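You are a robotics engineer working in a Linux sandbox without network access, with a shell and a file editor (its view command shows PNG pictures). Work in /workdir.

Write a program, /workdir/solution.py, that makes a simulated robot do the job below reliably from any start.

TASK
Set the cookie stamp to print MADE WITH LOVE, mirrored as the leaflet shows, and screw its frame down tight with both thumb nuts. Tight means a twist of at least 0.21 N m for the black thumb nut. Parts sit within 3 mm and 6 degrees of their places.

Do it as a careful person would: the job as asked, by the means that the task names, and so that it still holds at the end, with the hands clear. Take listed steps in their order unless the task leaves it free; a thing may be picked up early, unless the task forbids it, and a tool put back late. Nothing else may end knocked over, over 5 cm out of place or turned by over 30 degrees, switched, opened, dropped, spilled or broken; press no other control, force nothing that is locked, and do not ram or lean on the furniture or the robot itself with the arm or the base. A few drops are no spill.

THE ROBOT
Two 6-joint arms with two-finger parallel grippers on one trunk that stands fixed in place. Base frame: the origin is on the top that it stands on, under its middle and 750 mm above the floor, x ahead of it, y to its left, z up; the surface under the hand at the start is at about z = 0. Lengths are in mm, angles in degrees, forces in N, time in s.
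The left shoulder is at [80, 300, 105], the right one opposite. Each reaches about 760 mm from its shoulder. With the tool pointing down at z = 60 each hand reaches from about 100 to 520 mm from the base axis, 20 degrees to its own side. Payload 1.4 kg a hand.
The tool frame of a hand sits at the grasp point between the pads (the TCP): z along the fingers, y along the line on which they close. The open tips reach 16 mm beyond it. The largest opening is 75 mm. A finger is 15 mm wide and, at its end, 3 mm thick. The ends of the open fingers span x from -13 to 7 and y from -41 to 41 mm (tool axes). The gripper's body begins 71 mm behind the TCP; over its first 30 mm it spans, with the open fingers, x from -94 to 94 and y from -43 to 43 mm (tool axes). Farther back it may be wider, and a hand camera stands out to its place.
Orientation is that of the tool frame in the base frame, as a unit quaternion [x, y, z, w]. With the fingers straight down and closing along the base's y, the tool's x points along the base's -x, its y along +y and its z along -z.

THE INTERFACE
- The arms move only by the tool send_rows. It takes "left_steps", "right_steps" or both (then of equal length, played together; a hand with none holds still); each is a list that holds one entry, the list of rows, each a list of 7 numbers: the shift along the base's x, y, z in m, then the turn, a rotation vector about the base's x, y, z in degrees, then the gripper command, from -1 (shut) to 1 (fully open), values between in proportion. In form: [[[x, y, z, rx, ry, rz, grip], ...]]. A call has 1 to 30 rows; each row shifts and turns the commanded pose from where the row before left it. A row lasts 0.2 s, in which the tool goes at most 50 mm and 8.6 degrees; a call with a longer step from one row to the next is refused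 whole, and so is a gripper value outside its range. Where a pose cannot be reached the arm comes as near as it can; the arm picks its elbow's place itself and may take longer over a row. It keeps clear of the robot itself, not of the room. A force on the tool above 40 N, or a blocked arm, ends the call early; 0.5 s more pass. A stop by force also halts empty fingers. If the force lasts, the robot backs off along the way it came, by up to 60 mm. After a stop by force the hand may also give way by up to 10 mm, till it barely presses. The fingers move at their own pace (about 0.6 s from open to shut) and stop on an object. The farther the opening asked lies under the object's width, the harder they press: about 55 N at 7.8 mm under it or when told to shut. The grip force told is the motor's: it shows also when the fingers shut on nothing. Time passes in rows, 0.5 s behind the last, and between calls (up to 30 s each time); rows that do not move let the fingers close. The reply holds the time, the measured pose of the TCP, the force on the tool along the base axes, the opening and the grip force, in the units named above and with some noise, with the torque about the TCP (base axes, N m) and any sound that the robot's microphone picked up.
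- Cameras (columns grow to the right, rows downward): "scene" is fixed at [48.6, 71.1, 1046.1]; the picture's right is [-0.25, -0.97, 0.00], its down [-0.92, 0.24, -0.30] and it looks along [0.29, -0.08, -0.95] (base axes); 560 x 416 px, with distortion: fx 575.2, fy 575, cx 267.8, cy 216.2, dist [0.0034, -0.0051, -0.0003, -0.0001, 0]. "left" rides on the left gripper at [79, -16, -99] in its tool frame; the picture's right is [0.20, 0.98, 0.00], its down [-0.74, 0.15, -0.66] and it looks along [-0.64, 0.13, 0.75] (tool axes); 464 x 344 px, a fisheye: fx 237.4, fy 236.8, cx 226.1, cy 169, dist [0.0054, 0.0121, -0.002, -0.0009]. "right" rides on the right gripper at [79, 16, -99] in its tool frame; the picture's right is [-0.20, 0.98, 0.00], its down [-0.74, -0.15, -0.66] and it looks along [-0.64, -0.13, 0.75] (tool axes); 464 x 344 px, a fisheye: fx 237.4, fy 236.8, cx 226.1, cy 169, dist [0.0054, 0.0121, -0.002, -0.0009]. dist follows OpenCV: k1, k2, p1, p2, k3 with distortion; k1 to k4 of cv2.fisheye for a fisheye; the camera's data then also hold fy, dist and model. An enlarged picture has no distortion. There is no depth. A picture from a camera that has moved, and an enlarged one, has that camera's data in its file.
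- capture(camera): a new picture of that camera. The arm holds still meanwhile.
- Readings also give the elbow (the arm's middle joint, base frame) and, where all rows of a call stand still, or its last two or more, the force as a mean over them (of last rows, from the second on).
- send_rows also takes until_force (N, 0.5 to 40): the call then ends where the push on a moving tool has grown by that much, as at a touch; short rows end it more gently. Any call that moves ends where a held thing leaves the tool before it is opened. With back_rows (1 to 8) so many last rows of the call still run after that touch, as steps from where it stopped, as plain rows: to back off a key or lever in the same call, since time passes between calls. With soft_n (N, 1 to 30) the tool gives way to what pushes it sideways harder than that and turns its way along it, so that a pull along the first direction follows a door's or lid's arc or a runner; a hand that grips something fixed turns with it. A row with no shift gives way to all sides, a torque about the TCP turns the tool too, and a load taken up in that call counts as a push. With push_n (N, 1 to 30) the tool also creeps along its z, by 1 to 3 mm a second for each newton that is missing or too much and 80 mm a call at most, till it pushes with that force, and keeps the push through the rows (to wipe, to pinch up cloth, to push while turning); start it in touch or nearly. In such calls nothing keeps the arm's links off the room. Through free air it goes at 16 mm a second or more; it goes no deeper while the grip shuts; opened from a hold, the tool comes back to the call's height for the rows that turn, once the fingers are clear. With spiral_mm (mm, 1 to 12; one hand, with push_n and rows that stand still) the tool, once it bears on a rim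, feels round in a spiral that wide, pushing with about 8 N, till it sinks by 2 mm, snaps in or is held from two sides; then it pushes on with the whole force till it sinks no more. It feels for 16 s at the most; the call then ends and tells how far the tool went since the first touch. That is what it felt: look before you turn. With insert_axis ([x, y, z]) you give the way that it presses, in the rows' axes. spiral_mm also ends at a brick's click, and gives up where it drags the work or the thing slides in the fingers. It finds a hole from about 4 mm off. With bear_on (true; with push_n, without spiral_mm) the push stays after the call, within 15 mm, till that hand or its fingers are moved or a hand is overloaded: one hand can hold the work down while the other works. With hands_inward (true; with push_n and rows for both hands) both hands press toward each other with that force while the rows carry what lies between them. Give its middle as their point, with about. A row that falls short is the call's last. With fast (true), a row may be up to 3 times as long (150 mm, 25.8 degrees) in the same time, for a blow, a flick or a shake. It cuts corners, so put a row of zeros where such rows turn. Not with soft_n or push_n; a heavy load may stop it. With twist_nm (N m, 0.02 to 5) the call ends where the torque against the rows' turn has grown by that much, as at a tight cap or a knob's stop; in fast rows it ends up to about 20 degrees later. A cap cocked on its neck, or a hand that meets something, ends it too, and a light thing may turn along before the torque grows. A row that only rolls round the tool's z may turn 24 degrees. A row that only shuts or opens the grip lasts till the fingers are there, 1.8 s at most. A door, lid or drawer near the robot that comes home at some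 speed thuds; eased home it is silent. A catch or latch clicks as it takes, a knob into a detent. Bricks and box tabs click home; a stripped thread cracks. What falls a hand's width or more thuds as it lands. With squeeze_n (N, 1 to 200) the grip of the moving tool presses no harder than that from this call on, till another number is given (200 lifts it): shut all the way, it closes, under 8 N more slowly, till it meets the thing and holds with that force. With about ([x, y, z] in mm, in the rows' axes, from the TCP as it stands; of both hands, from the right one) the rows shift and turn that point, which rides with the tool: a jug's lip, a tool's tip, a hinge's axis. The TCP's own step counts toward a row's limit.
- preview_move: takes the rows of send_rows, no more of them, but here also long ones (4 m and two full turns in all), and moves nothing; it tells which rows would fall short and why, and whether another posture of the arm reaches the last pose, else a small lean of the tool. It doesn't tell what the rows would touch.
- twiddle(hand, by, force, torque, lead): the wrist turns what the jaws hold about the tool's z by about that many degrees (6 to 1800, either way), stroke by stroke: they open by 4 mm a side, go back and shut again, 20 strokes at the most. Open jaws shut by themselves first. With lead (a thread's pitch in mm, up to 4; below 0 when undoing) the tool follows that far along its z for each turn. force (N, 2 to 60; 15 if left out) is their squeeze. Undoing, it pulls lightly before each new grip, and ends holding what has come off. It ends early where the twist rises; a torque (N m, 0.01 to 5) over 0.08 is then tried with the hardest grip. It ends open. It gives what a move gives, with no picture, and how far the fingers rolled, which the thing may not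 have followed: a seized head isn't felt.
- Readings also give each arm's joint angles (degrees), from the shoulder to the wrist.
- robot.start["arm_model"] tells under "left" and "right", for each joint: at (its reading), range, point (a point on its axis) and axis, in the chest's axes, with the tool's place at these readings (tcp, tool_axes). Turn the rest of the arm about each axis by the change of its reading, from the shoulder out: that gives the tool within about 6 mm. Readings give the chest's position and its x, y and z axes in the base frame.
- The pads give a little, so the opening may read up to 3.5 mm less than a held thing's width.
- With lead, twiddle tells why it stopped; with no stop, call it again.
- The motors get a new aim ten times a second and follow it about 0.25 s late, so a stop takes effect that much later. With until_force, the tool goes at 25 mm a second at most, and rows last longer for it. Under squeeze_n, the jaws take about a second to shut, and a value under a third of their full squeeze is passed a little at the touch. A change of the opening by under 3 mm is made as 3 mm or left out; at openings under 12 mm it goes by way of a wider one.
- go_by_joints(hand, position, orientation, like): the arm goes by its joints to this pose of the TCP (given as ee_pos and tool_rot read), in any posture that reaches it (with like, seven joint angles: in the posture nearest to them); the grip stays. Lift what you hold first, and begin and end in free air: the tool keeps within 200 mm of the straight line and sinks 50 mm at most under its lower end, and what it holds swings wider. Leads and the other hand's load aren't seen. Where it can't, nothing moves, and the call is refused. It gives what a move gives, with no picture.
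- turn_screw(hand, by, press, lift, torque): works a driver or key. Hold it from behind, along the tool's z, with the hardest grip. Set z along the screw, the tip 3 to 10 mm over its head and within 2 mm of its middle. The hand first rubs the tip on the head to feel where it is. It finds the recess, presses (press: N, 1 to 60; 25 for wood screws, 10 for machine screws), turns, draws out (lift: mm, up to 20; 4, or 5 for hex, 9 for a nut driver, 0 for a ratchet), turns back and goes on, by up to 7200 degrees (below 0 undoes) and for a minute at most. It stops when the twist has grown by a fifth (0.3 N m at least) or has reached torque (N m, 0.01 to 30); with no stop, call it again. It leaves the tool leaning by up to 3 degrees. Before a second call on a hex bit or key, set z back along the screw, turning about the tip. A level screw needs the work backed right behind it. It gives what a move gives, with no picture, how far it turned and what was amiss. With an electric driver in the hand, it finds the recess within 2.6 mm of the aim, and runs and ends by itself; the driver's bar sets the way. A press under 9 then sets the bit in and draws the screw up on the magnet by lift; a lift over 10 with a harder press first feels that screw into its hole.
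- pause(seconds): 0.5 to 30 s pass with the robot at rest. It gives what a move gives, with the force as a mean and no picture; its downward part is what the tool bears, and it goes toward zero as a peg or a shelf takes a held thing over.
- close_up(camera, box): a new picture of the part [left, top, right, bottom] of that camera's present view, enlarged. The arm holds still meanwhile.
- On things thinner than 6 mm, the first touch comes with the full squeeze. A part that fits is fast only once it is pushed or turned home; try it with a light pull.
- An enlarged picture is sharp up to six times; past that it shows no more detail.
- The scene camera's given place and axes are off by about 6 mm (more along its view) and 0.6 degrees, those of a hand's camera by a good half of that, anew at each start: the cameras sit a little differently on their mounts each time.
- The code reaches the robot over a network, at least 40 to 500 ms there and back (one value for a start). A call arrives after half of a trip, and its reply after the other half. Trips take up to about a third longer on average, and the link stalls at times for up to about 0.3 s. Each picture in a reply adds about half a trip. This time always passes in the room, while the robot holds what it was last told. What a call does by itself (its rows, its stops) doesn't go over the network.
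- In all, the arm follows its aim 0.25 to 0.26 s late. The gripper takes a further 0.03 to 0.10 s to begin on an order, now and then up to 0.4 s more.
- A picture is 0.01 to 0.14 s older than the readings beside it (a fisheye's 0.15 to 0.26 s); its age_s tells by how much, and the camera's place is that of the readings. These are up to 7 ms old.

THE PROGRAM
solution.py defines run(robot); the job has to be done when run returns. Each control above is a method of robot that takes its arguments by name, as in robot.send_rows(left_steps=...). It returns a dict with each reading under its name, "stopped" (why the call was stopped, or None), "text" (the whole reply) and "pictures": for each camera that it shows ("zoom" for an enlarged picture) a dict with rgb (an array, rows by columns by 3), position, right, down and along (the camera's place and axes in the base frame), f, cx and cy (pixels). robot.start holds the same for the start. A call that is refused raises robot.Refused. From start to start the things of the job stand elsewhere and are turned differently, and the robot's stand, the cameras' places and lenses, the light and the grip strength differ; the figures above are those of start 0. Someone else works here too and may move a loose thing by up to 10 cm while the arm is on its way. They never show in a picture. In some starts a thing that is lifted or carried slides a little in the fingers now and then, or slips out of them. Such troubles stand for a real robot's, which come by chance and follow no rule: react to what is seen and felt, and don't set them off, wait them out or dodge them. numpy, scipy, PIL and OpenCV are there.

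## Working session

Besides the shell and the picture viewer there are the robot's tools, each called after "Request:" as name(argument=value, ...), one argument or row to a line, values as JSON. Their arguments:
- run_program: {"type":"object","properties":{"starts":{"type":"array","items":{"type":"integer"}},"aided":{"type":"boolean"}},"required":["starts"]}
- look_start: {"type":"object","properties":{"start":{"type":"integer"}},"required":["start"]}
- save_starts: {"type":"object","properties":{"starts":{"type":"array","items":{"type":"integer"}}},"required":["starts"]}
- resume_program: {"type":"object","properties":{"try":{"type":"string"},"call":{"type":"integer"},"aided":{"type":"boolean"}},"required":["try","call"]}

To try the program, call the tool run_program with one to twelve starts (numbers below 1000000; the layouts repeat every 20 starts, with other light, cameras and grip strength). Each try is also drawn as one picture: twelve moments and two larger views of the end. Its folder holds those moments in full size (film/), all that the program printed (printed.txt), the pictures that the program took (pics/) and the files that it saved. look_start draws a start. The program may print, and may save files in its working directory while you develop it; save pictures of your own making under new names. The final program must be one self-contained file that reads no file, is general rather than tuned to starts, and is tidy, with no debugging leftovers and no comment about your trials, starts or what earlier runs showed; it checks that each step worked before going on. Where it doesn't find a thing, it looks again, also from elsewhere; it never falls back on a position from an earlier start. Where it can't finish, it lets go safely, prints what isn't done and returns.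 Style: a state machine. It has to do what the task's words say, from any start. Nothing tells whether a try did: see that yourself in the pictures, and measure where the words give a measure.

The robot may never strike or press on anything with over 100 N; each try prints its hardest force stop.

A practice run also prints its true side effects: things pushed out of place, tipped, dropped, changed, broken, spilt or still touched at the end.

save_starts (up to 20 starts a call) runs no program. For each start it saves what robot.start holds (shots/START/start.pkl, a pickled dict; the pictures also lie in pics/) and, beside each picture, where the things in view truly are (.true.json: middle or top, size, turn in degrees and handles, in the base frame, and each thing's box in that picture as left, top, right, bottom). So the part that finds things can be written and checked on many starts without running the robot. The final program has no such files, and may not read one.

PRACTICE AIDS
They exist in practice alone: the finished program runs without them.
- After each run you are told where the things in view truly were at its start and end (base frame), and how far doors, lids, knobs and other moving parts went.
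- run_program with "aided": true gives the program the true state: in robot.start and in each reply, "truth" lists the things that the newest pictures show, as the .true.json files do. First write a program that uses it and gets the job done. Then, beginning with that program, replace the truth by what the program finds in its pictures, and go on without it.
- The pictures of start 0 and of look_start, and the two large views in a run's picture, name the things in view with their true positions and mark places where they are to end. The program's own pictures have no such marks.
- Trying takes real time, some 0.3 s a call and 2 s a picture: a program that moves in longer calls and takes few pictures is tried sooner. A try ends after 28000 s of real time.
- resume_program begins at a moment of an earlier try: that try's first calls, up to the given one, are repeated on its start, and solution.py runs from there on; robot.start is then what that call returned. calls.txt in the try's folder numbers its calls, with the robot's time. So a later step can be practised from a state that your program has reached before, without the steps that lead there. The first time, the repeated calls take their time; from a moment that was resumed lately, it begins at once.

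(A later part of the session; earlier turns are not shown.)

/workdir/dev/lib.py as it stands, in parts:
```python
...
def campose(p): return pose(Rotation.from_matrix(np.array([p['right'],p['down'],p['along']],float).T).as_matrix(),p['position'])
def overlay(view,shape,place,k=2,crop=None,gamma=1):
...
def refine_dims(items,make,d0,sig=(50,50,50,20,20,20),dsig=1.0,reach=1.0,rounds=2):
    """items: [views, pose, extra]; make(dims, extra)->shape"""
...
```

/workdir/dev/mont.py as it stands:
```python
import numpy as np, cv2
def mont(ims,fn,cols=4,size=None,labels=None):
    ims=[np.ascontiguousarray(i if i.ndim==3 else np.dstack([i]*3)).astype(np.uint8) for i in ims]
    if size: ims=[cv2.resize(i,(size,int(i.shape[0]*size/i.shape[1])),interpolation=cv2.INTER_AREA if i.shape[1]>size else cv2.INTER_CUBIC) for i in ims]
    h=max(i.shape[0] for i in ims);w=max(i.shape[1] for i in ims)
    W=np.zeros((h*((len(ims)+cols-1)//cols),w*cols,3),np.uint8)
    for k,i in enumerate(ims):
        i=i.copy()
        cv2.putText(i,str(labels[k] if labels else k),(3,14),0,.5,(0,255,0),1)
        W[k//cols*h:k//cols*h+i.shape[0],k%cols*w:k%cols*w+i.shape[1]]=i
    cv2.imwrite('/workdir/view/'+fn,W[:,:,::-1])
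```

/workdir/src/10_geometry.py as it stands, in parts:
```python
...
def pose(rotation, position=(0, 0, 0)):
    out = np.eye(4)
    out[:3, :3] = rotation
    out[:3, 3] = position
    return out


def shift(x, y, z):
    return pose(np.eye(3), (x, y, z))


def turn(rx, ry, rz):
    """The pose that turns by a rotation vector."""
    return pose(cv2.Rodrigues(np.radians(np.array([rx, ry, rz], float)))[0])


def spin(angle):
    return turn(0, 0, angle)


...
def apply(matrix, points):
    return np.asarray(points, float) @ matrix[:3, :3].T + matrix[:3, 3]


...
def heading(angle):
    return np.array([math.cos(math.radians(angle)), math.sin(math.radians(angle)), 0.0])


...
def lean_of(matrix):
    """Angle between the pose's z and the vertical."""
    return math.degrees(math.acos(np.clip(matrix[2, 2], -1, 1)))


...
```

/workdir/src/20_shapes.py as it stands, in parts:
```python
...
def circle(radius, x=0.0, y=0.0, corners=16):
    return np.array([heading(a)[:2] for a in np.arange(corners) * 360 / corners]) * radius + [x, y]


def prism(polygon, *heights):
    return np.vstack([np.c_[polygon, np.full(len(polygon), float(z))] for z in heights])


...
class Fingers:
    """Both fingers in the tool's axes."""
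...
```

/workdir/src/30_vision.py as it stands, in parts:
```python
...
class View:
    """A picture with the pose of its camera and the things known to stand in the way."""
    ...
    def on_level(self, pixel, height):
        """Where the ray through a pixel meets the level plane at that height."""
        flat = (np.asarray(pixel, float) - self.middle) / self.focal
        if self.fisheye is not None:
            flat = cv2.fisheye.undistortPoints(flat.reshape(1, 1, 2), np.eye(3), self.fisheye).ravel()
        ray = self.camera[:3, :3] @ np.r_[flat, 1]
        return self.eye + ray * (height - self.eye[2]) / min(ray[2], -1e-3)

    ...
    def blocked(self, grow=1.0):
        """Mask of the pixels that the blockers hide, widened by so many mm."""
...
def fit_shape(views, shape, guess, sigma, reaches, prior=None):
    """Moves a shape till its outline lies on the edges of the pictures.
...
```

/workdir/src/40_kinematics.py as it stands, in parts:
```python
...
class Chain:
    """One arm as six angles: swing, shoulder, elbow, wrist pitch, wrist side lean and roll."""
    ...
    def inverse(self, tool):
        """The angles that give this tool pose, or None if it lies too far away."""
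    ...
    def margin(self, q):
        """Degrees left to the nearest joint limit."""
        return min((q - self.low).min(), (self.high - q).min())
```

View /workdir/view/a.png

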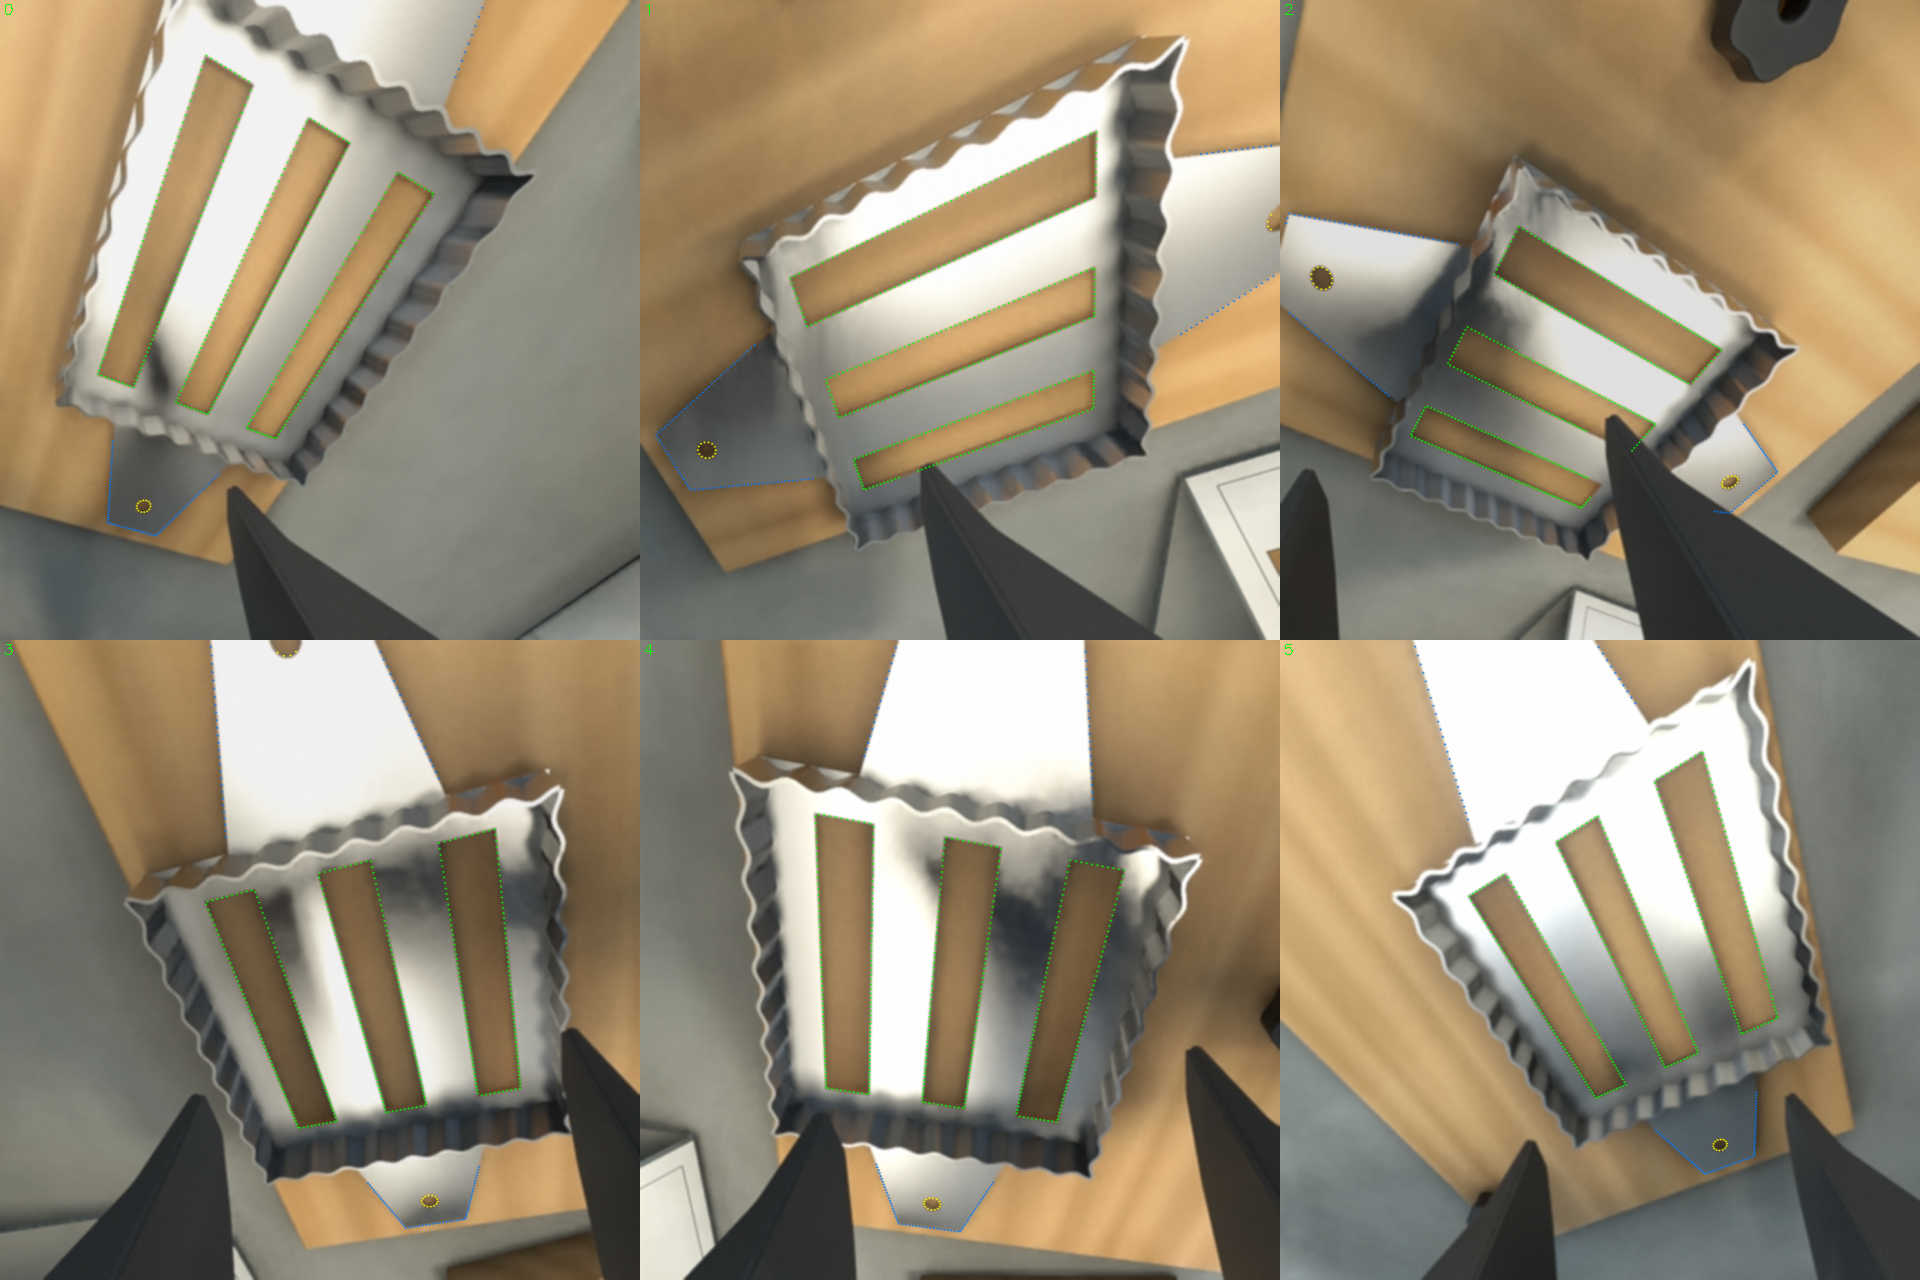

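View /workdir/view/b.png

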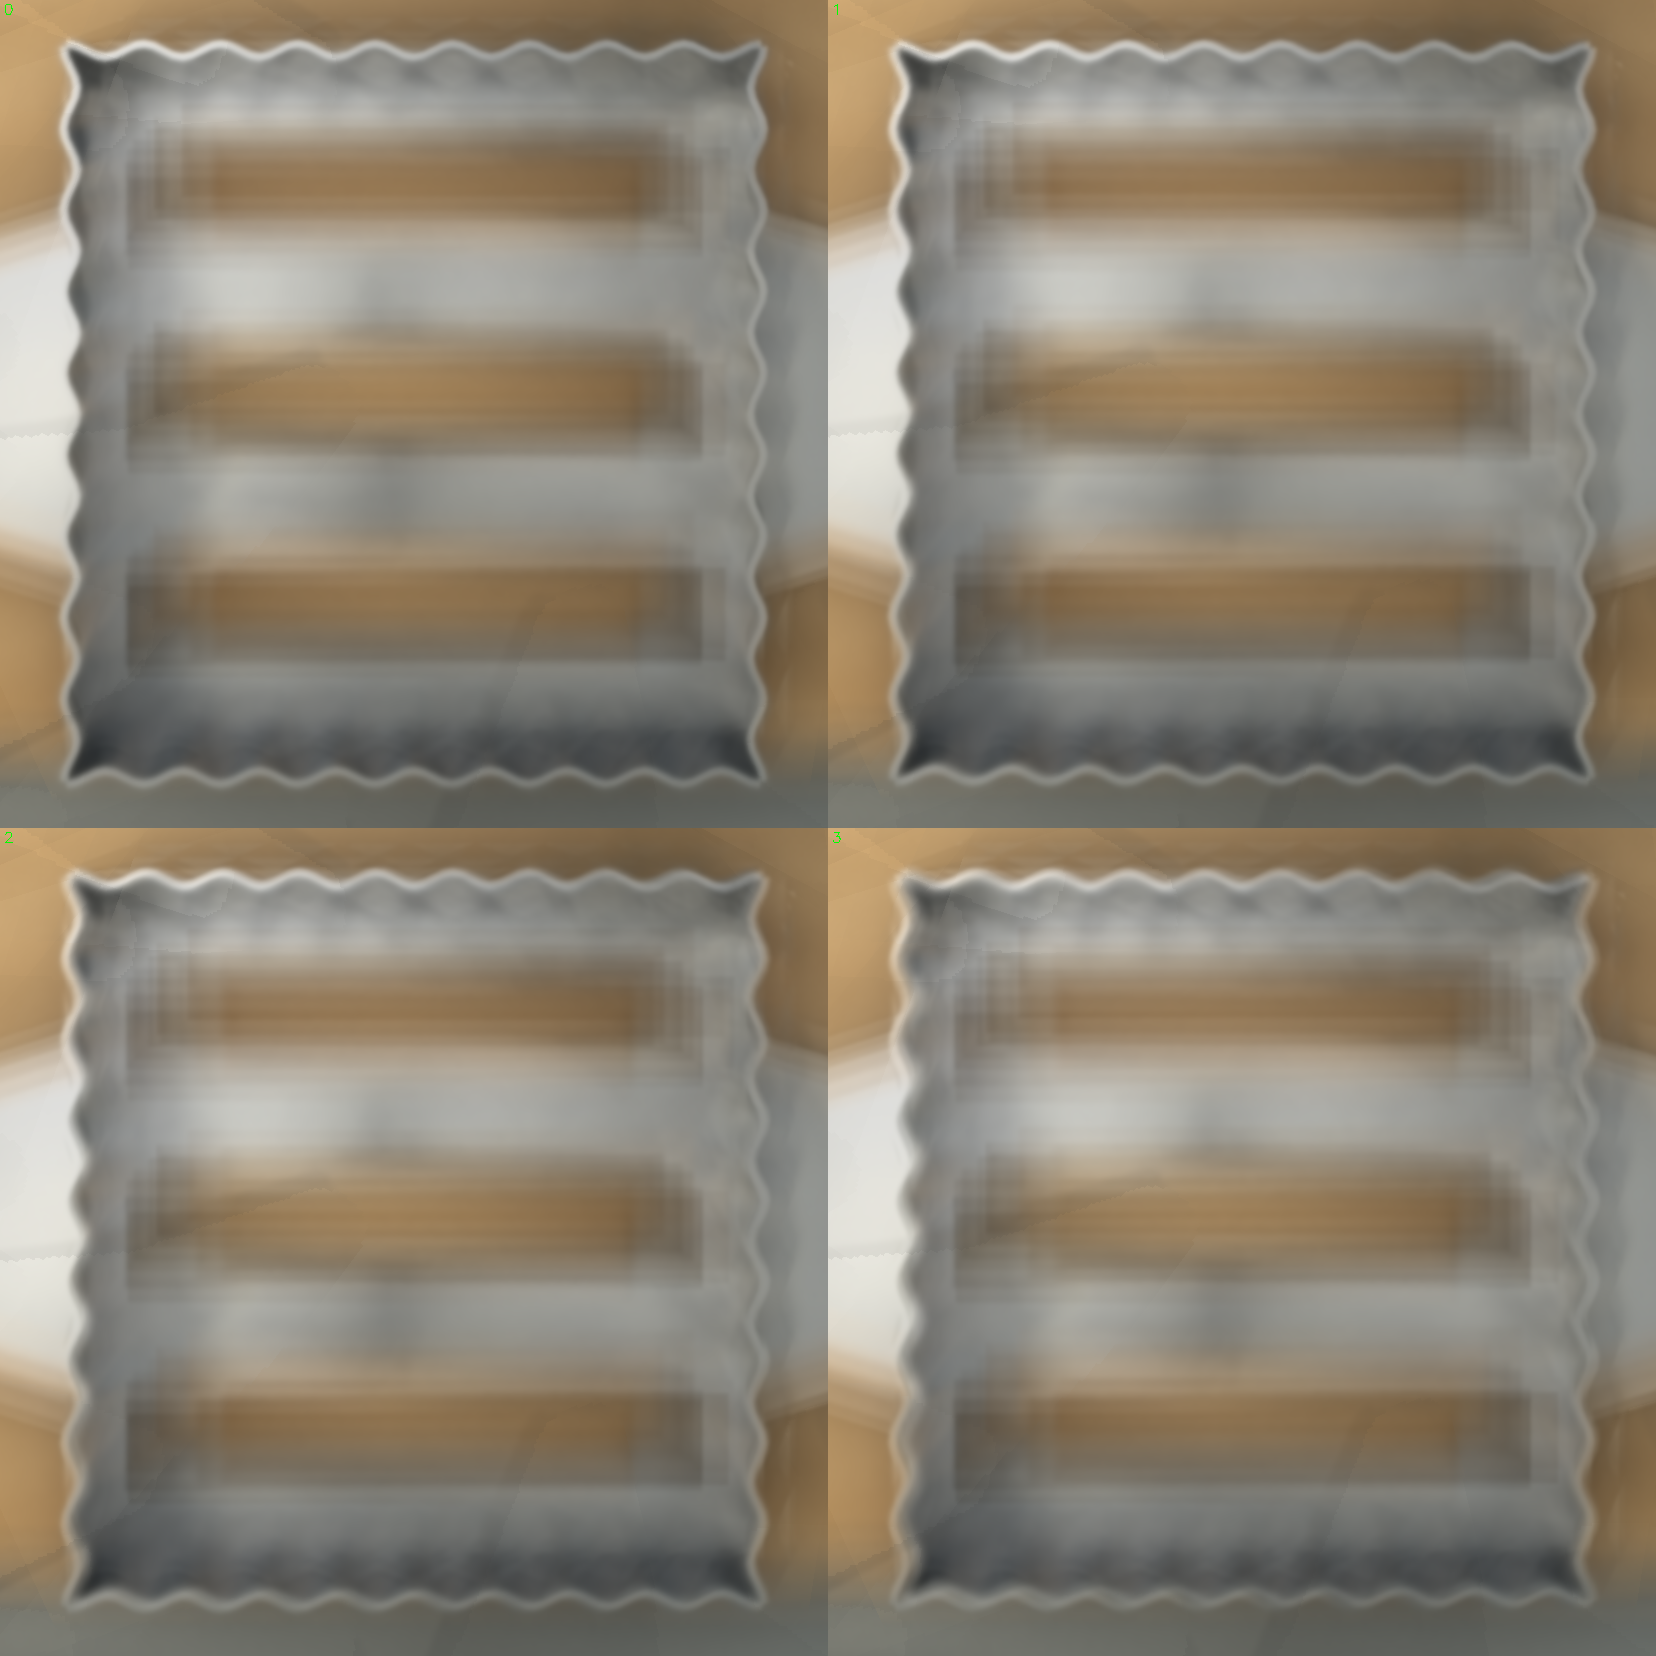

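```bash
cd /workdir/dev; cat > v1.py <<'E'
from lib import *
ims=[]
for run in ['005_start9','005_start8']:
  d=pickle.load(open(f'/workdir/runs/{run}/right.pkl','rb'))
  for e in d['pics'][15:]:
    if 'nut' in e['tag']: ims.append(255*(e['pic']['rgb']/255)**.6)
  print([t for t in d['pics'][-1]['truth'] if 'nut' in t['name']],[t for t in d['pics'][-4]['truth'] if 'nut' in t['name']])
mont(ims,'a.png',4,464)
E
python v1.py
```

```text
[{'name': 'black thumb nut', 'centre': [271.0, -194.0, 12.0], 'size': [28.0, 24.0, 15.0], 'yaw': 2.0, 'tilt': 46, 'foot_top_z': [-2.0, 26.0]}, {'name': 'black thumb nut', 'centre': [285.0, -307.0, 18.0], 'size': [28.0, 24.0, 15.0], 'yaw': 32.0, 'tilt': 0, 'foot_top_z': [10.0, 25.0]}] [{'name': 'black thumb nut', 'centre': [271.0, -194.0, 12.0], 'size': [28.0, 24.0, 15.0], 'yaw': 2.0, 'tilt': 46, 'foot_top_z': [-2.0, 26.0]}, {'name': 'black thumb nut', 'centre': [270.0, -397.0, 18.0], 'size': [28.0, 24.0, 15.0], 'yaw': 33.0, 'tilt': 0, 'foot_top_z': [10.0, 25.0]}]
[{'name': 'black thumb nut', 'centre': [284.0, -209.0, 8.0], 'size': [28.0, 24.0, 15.0], 'yaw': -109.0, 'tilt': 0, 'foot_top_z': [0.0, 15.0]}, {'name': 'black thumb nut', 'centre': [339.0, -323.0, 18.0], 'size': [28.0, 24.0, 15.0], 'yaw': 94.0, 'tilt': 0, 'foot_top_z': [10.0, 25.0]}] [{'name': 'black thumb nut', 'centre': [284.0, -209.0, 8.0], 'size': [28.0, 24.0, 15.0], 'yaw': -109.0, 'tilt': 0, 'foot_top_z': [0.0, 15.0]}, {'name': 'black thumb nut', 'centre': [339.0, -323.0, 18.0], 'size': [28.0, 24.0, 15.0], 'yaw': 94.0, 'tilt': 0, 'foot_top_z': [10.0, 25.0]}]
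```

View /workdir/view/a.png

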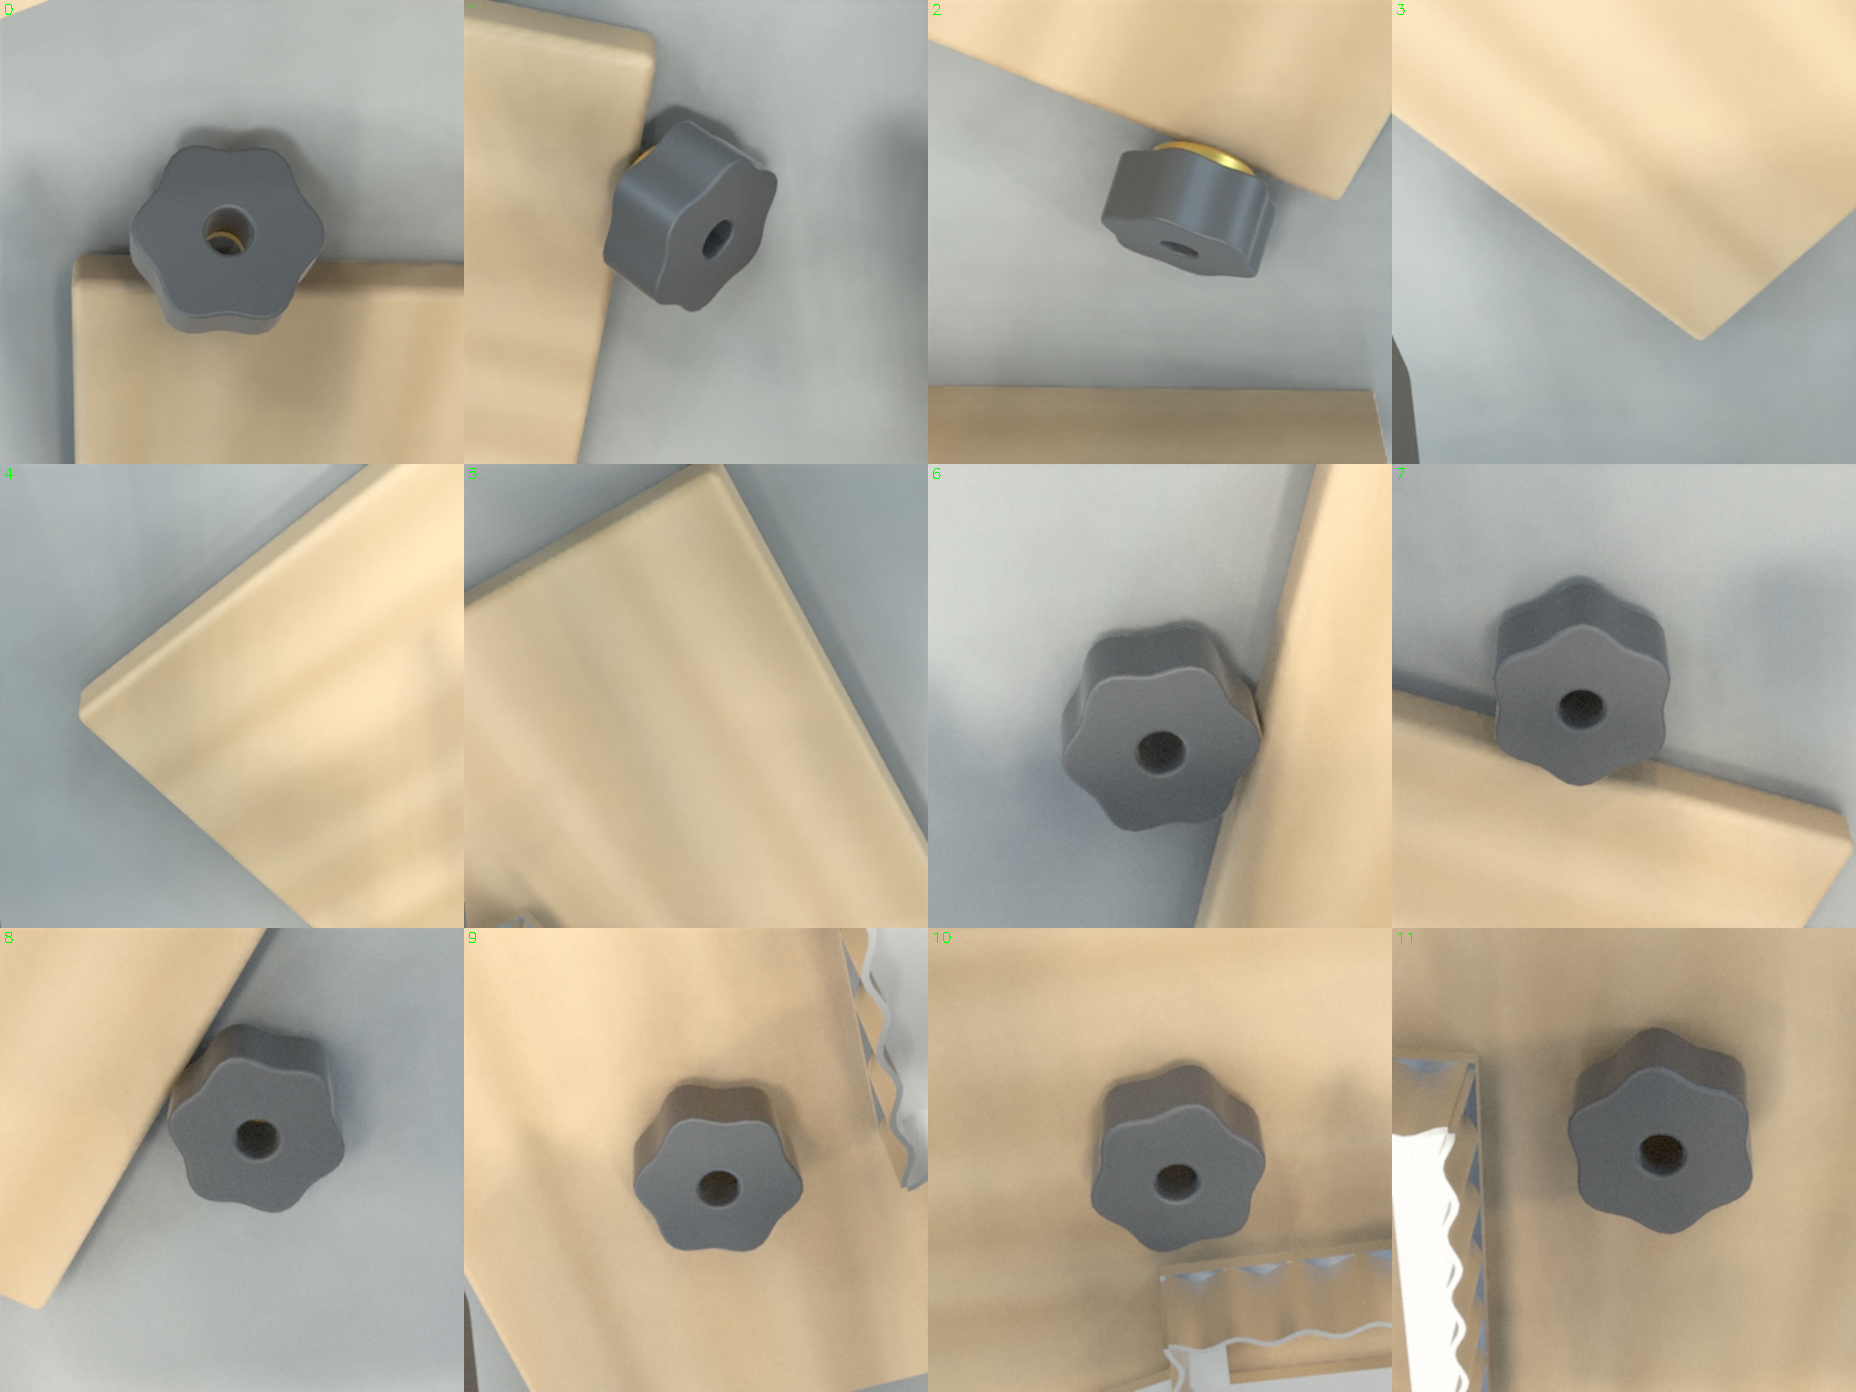

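```bash
cd /workdir/dev && cat > t_nut.py <<'E'
from lib import *
class N:
    edges={(1,0):DARK,(2,0):DARK,(2,1):None,(3,2):DARK};spacing=.7
    def __init__(s,d,e=None): s.d=d
    def parts(s,eye):
        r5,r10,r20,r30,h,hr=s.d
        prof=[(-30,r30),(-20,r20),(-10,r10),(-5,r5),(0,14),(5,r5),(10,r10),(20,r20),(30,r30)]
        pet=[np.array([[0,0]]+[heading(k+a)[:2]*r for a,r in prof]) for k in range(0,360,60)]
        return [(prism(circle(9),-15,-12),BLOCKED)]+[(prism(p,-h,0),1) for p in pet]+[(prism(p,0),2) for p in pet]+[(prism(circle(hr,0,0,24),0),3)]
d0=[13.8,13.2,12,11.6,12,3.3]
items=[]
for run in ['005_start0','005_start9','005_start8']:
    d=pickle.load(open(f'/workdir/runs/{run}/right.pkl','rb'));c=Chain(d['start'],'right')
    mount=inv(c.start_tool)@campose(d['start']['pictures']['right'])
    for e in d['pics'][15:]:
        if 'nut' not in e['tag']: continue
        C=campose(e['pic']);v=View(e['pic'],C,[apply(C@inv(mount)@shift(5,2,-5),p) for p in Fingers(75).pieces])
        g=cv2.GaussianBlur(v.rgb.sum(2),(0,0),5);g[v.blocked(4)]=999;g[:90]=999;g[-90:]=999;g[:,:90]=999;g[:,-90:]=999
        m,_,uv,_=cv2.minMaxLoc(g)
        if m>120: continue
        p=v.on_level(uv,28)
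        H=[spin(y) for y in(0,20,40)]+[turn(*(heading(a)*45))@spin(a) for a in range(0,360,45)]
        fs=[fit_shape([v],N(d0),shift(*p)@h,[10,10,10,8,8,20],[4,3,2,1,.6,.4]) for h in H];f=max(fs,key=lambda f:f.support)
        print(run,[round(f.support,2) for f in fs],f.pose[:3,3],round(lean_of(f.pose),1))
        if f.support>.5: items.append([[v],f.pose,None])
d=refine_dims(items,N,d0,dsig=1,reach=.8,rounds=5)
print([round(lean_of(T),1) for _,T,_ in items])
mont([overlay(v[0],N(d),T,2,20,.6) for v,T,_ in items[:15]],'a.png',5,380)
E
python t_nut.py
```

```text
005_start0 [0.47, 0.64, 0.62, 0.35, 0.13, 0.57, 0.47, 0.4, 0.63, 0.6, 0.61] [ 274.89 -364.58   31.25] 2.4
005_start0 [0.78, 0.78, 0.77, 0.3, 0.22, 0.27, 0.29, 0.75, 0.23, 0.37, 0.76] [ 261.85 -372.48   29.99] 2.2
005_start0 [0.71, 0.71, 0.71, 0.25, 0.72, 0.73, 0.22, 0.26, 0.22, 0.21, 0.31] [ 268.32 -384.84   27.73] 2.8
005_start0 [0.68, 0.69, 0.44, 0.3, 0.29, 0.47, 0.49, 0.53, 0.27, 0.42, 0.26] [ 270.72 -422.39   31.1 ] 1.5
005_start0 [0.75, 0.76, 0.35, 0.25, 0.19, 0.26, 0.3, 0.74, 0.27, 0.35, 0.77] [ 256.21 -424.9    30.34] 1.9
005_start0 [0.73, 0.73, 0.7, 0.23, 0.74, 0.28, 0.25, 0.29, 0.2, 0.21, 0.34] [ 258.86 -439.84   28.51] 2.7
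005_start9 [0.56, 0.48, 0.56, 0.24, 0.24, 0.26, 0.3, 0.61, 0.36, 0.53, 0.24] [ 270.95 -187.67   19.36] 45.4
005_start9 [0.24, 0.3, 0.27, 0.13, 0.06, 0.16, 0.8, 0.78, 0.79, 0.18, 0.11] [ 268.   -189.51   16.14] 46.7
005_start8 [0.67, 0.68, 0.45, 0.3, 0.22, 0.28, 0.43, 0.28, 0.29, 0.43, 0.35] [ 284.04 -211.2    19.24] 1.5
005_start8 [0.57, 0.59, 0.32, 0.24, 0.29, 0.3, 0.2, 0.21, 0.27, 0.19, 0.29] [ 276.92 -214.51   21.95] 6.3
005_start8 [0.67, 0.68, 0.23, 0.3, 0.24, 0.33, 0.37, 0.18, 0.26, 0.19, 0.31] [ 281.17 -220.44   16.92] 1.5
005_start8 [0.33, 0.82, 0.82, 0.22, 0.28, 0.81, 0.29, 0.33, 0.33, 0.21, 0.27] [ 340.02 -323.96   24.42] 3.9
005_start8 [0.45, 0.73, 0.74, 0.44, 0.25, 0.43, 0.19, 0.36, 0.29, 0.34, 0.24] [ 336.54 -321.55   26.4 ] 1.4
005_start8 [0.36, 0.72, 0.72, 0.21, 0.31, 0.69, 0.18, 0.22, 0.2, 0.73, 0.27] [ 334.46 -328.61   25.42] 2.7
0 [13.83 13.42 12.   11.89 11.7   3.46] mad 0.108
1 [13.82 13.48 12.   11.98 11.66  3.51] mad 0.075
2 [13.83 13.51 12.   12.02 11.64  3.54] mad 0.062
3 [13.83 13.52 12.   12.03 11.63  3.54] mad 0.058
4 [13.83 13.52 12.   12.04 11.61  3.54] mad 0.057
[2.7, 3.3, 2.3, 2.5, 3.4, 2.4, 46.0, 47.4, 3.0, 7.4, 1.9, 3.5, 3.1, 2.4]
```

View /workdir/view/a.png

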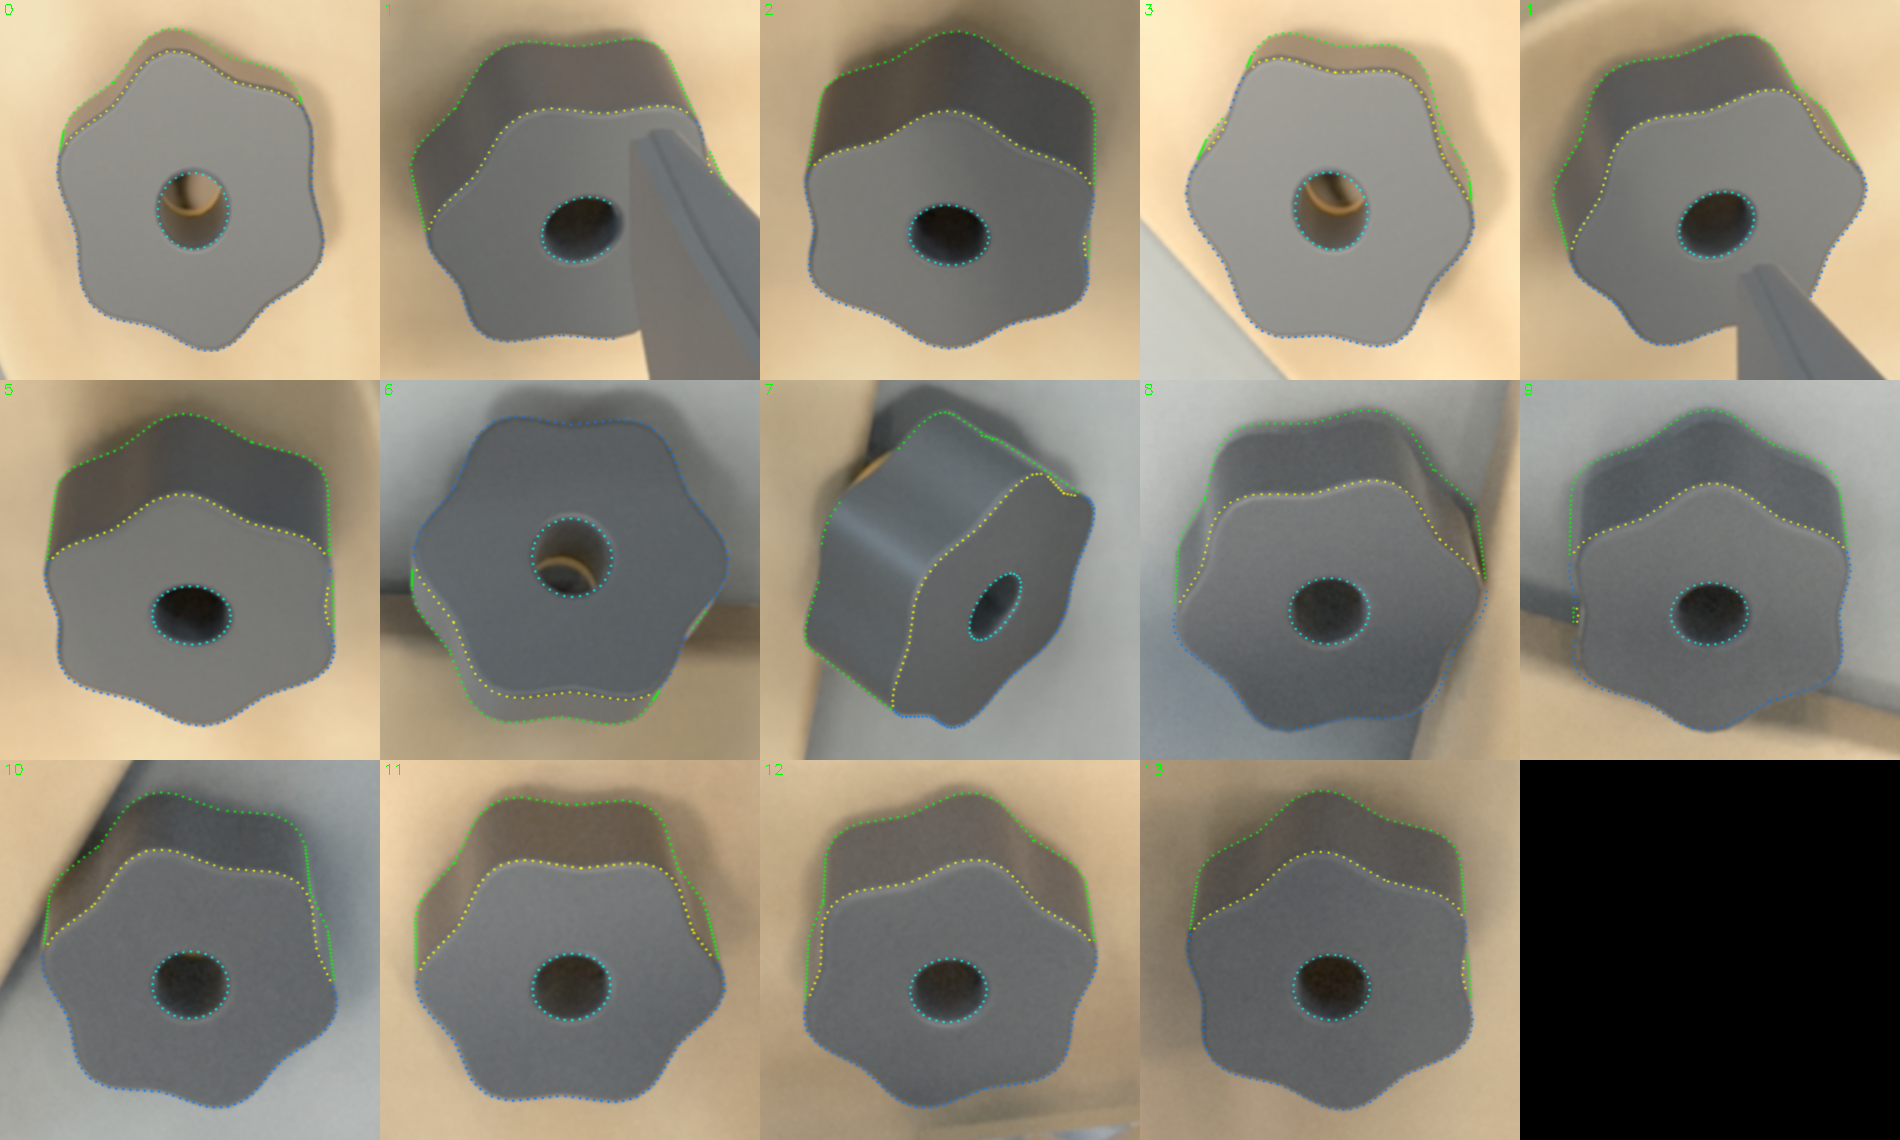

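```bash
cd /workdir/dev; cat > v1.py <<'E'
from lib import *
ims=[];lab=[]
for run in ['005_start0','005_start9','005_start8']:
  d=pickle.load(open(f'/workdir/runs/{run}/left.pkl','rb'))
  print(len(d['pics']))
  for i,e in enumerate(d['pics']):
    if i>=15: ims.append(e['pic']['rgb']);lab.append(f"{run[-1]}:{i} {str(e['tag'])[7:8]}")
print([ (e['tag'],e['box']) for e in d['pics'][15:22]])
mont(ims[:60],'a.png',10,190,lab)
E
python v1.py
```

```text
22
20
29
[('letter d tile', [188, 71, 257, 150]), ('letter d tile', [185, 68, 275, 166]), ('letter d tile', [185, 72, 281, 175]), ('letter d tile', [189, 72, 285, 176]), ('letter m tile', [230, 172, 290, 239]), ('letter m tile', [133, 156, 186, 222]), ('letter m tile', [50, 71, 130, 152])]
```

View /workdir/view/a.png

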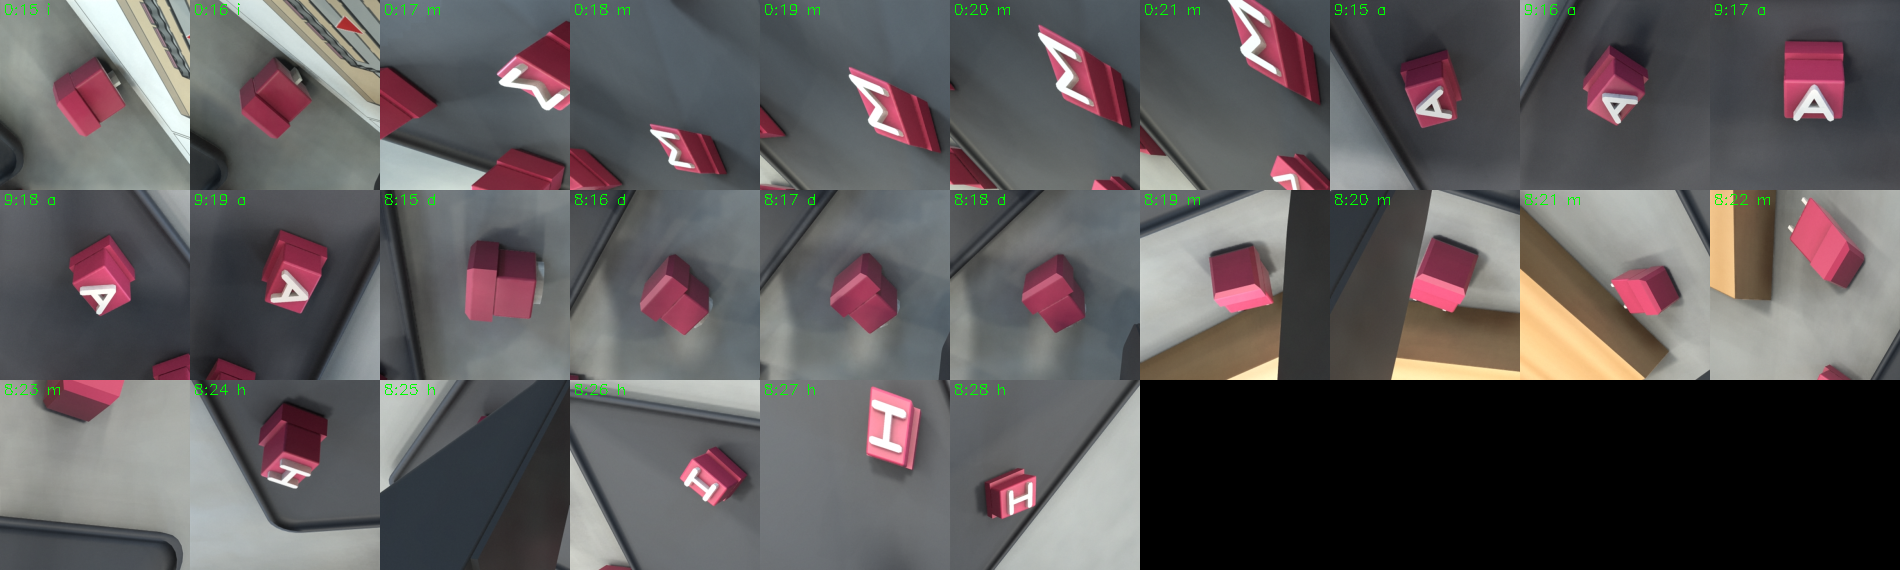

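```bash
cd /workdir/dev && ls ../shots/0 ../shots/0/pics; cat > t_reach.py <<'E'
from lib import *
def truth(n):
    T={}
    for f in sorted(glob.glob(f'/workdir/shots/{n}/pics/*.true.json')):
        j=json.load(open(f));j=j if isinstance(j,list) else j.get('things',j)
        for t in j: T[(t['name'],tuple(t['centre']))]=t
    return list(T.values())
if __name__=='__main__':
  for n in range(20):
    s=pickle.load(open(f'/workdir/shots/{n}/start.pkl','rb'));ch={k:Chain(s,k) for k in('left','right')}
    T=truth(n);b=[t for t in T if 'block' in t['name']][0];B=shift(*b['centre'][:2],28)@spin(b['yaw'])
    out=f"{n:2d} block {b['centre'][:2]} {b['yaw']:5.0f} "
    for x in(-92,92):
        p=apply(B,[x,0,35])
        for k,c in ch.items():
            ok=[y for y in range(0,360,10) if (q:=c.inverse(shift(*p)@spin(y)@DOWN)) is not None and c.margin(q)>2]
            out+=f"{k[0]}:{norm(p[:2]-c.foot):3.0f}/{len(ok)*10:3d} "
        out+='| '
    f=[t for t in T if 'frame' in t['name']]
    if f: out+=f"frame {f[0]['centre'][:2]} {f[0]['yaw']:5.0f} r={norm(np.array(f[0]['centre'][:2])-ch['right'].foot):.0f}"
    tl=[min(norm(np.array(t['centre'][:2])-c.foot) for c in ch.values()) for t in T if 'tile' in t['name']]
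    print(out,'tiles',len(tl),round(min(tl)),round(max(tl)))
E
python t_reach.py
```

```text
../shots/0:
pics
start.pkl

../shots/0/pics:
000_left.json
000_left.png
000_left.true.json
000_right.json
000_right.png
000_right.true.json
000_scene.json
000_scene.png
000_scene.true.json
 0 block [303.0, -115.0]   -80 l:396/240 r:357/250 | l:568/  0 r:276/250 | frame [382.0, -365.0]   -90 r=328 tiles 12 184 476
 1 block [271.0, -105.0]    53 l:503/  0 r:197/250 | l:425/250 r:378/240 | frame [382.0, -383.0]   -96 r=333 tiles 12 189 410
 2 block [265.0, 29.0]     6 l:303/250 r:339/250 | l:395/250 r:450/150 | frame [376.0, -269.0]   -94 r=318 tiles 12 190 406
 3 block [256.0, -96.0]  -177 l:486/ 40 r:355/240 | l:414/240 r:225/250 | frame [379.0, -353.0]   -87 r=323 tiles 12 191 399
 4 block [378.0, -101.0]   -91 l:445/180 r:432/240 | l:586/  0 r:334/250 | frame [435.0, -365.0]   -87 r=381 tiles 12 242 436
 5 block [331.0, -14.0]   -49 l:323/250 r:413/250 | l:507/  0 r:396/240 | frame [436.0, -329.0]  -180 r=377 tiles 12 218 440
 6 block [423.0, -56.0]   -99 l:461/120 r:505/  0 | l:567/  0 r:381/240 | frame [499.0, -344.0]    -3 r=441 tiles 12 233 477
 7 block [306.0, -100.0]  -149 l:479/ 60 r:408/240 | l:477/ 80 r:226/250 | frame [414.0, -357.0]   -94 r=358 tiles 12 232 496
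 8 block [311.0, 5.0]  -166 l:436/240 r:472/ 80 | l:356/240 r:326/250 | frame [428.0, -285.0]   -96 r=368 tiles 12 237 458
 9 block [291.0, -64.0]  -155 l:452/140 r:417/250 | l:429/250 r:246/250 | frame [389.0, -313.0]   -88 r=329 tiles 12 216 406
10 block [371.0, -91.0]   -41 l:410/240 r:362/250 | l:590/  0 r:409/250 | frame [430.0, -359.0]   -87 r=375 tiles 12 277 470
11 block [379.0, -41.0]   -86 l:400/250 r:470/ 90 | l:541/  0 r:366/240 | frame [432.0, -315.0]   -90 r=372 tiles 12 216 480
12 block [395.0, 39.0]   -89 l:374/240 r:545/  0 | l:488/ 40 r:417/240 | frame [438.0, -224.0]   -89 r=385 tiles 12 236 486
13 block [282.0, -136.0]    17 l:482/ 60 r:192/260 | l:513/  0 r:364/250 | frame [384.0, -403.0]   -89 r=340 tiles 12 191 477
14 block [255.0, -109.0]   -15 l:400/240 r:239/250 | l:518/  0 r:329/250 | frame [359.0, -365.0]   -81 r=306 tiles 12 194 414
15 block [373.0, -160.0]   -80 l:474/ 70 r:376/240 | l:641/  0 r:333/250 | frame [432.0, -415.0]   -90 r=389 tiles 12 277 489
16 block [412.0, -10.0]   -85 l:408/240 r:514/  0 | l:539/  0 r:411/250 | frame [498.0, -314.0]    22 r=438 tiles 12 246 452
17 block [321.0, 36.0]    -3 l:309/250 r:380/240 | l:444/180 r:484/ 50 | frame [438.0, -258.0]   -93 r=380 tiles 12 234 446
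18 block [351.0, -44.0]    13 l:417/250 r:310/250 | l:499/ 20 r:471/ 80 | frame [503.0, -357.0]   168 r=447 tiles 12 247 455
19 block [274.0, -131.0]  -170 l:515/  0 r:356/250 | l:464/100 r:197/250 | frame [382.0, -365.0]   -90 r=329 tiles 12 188 448
```

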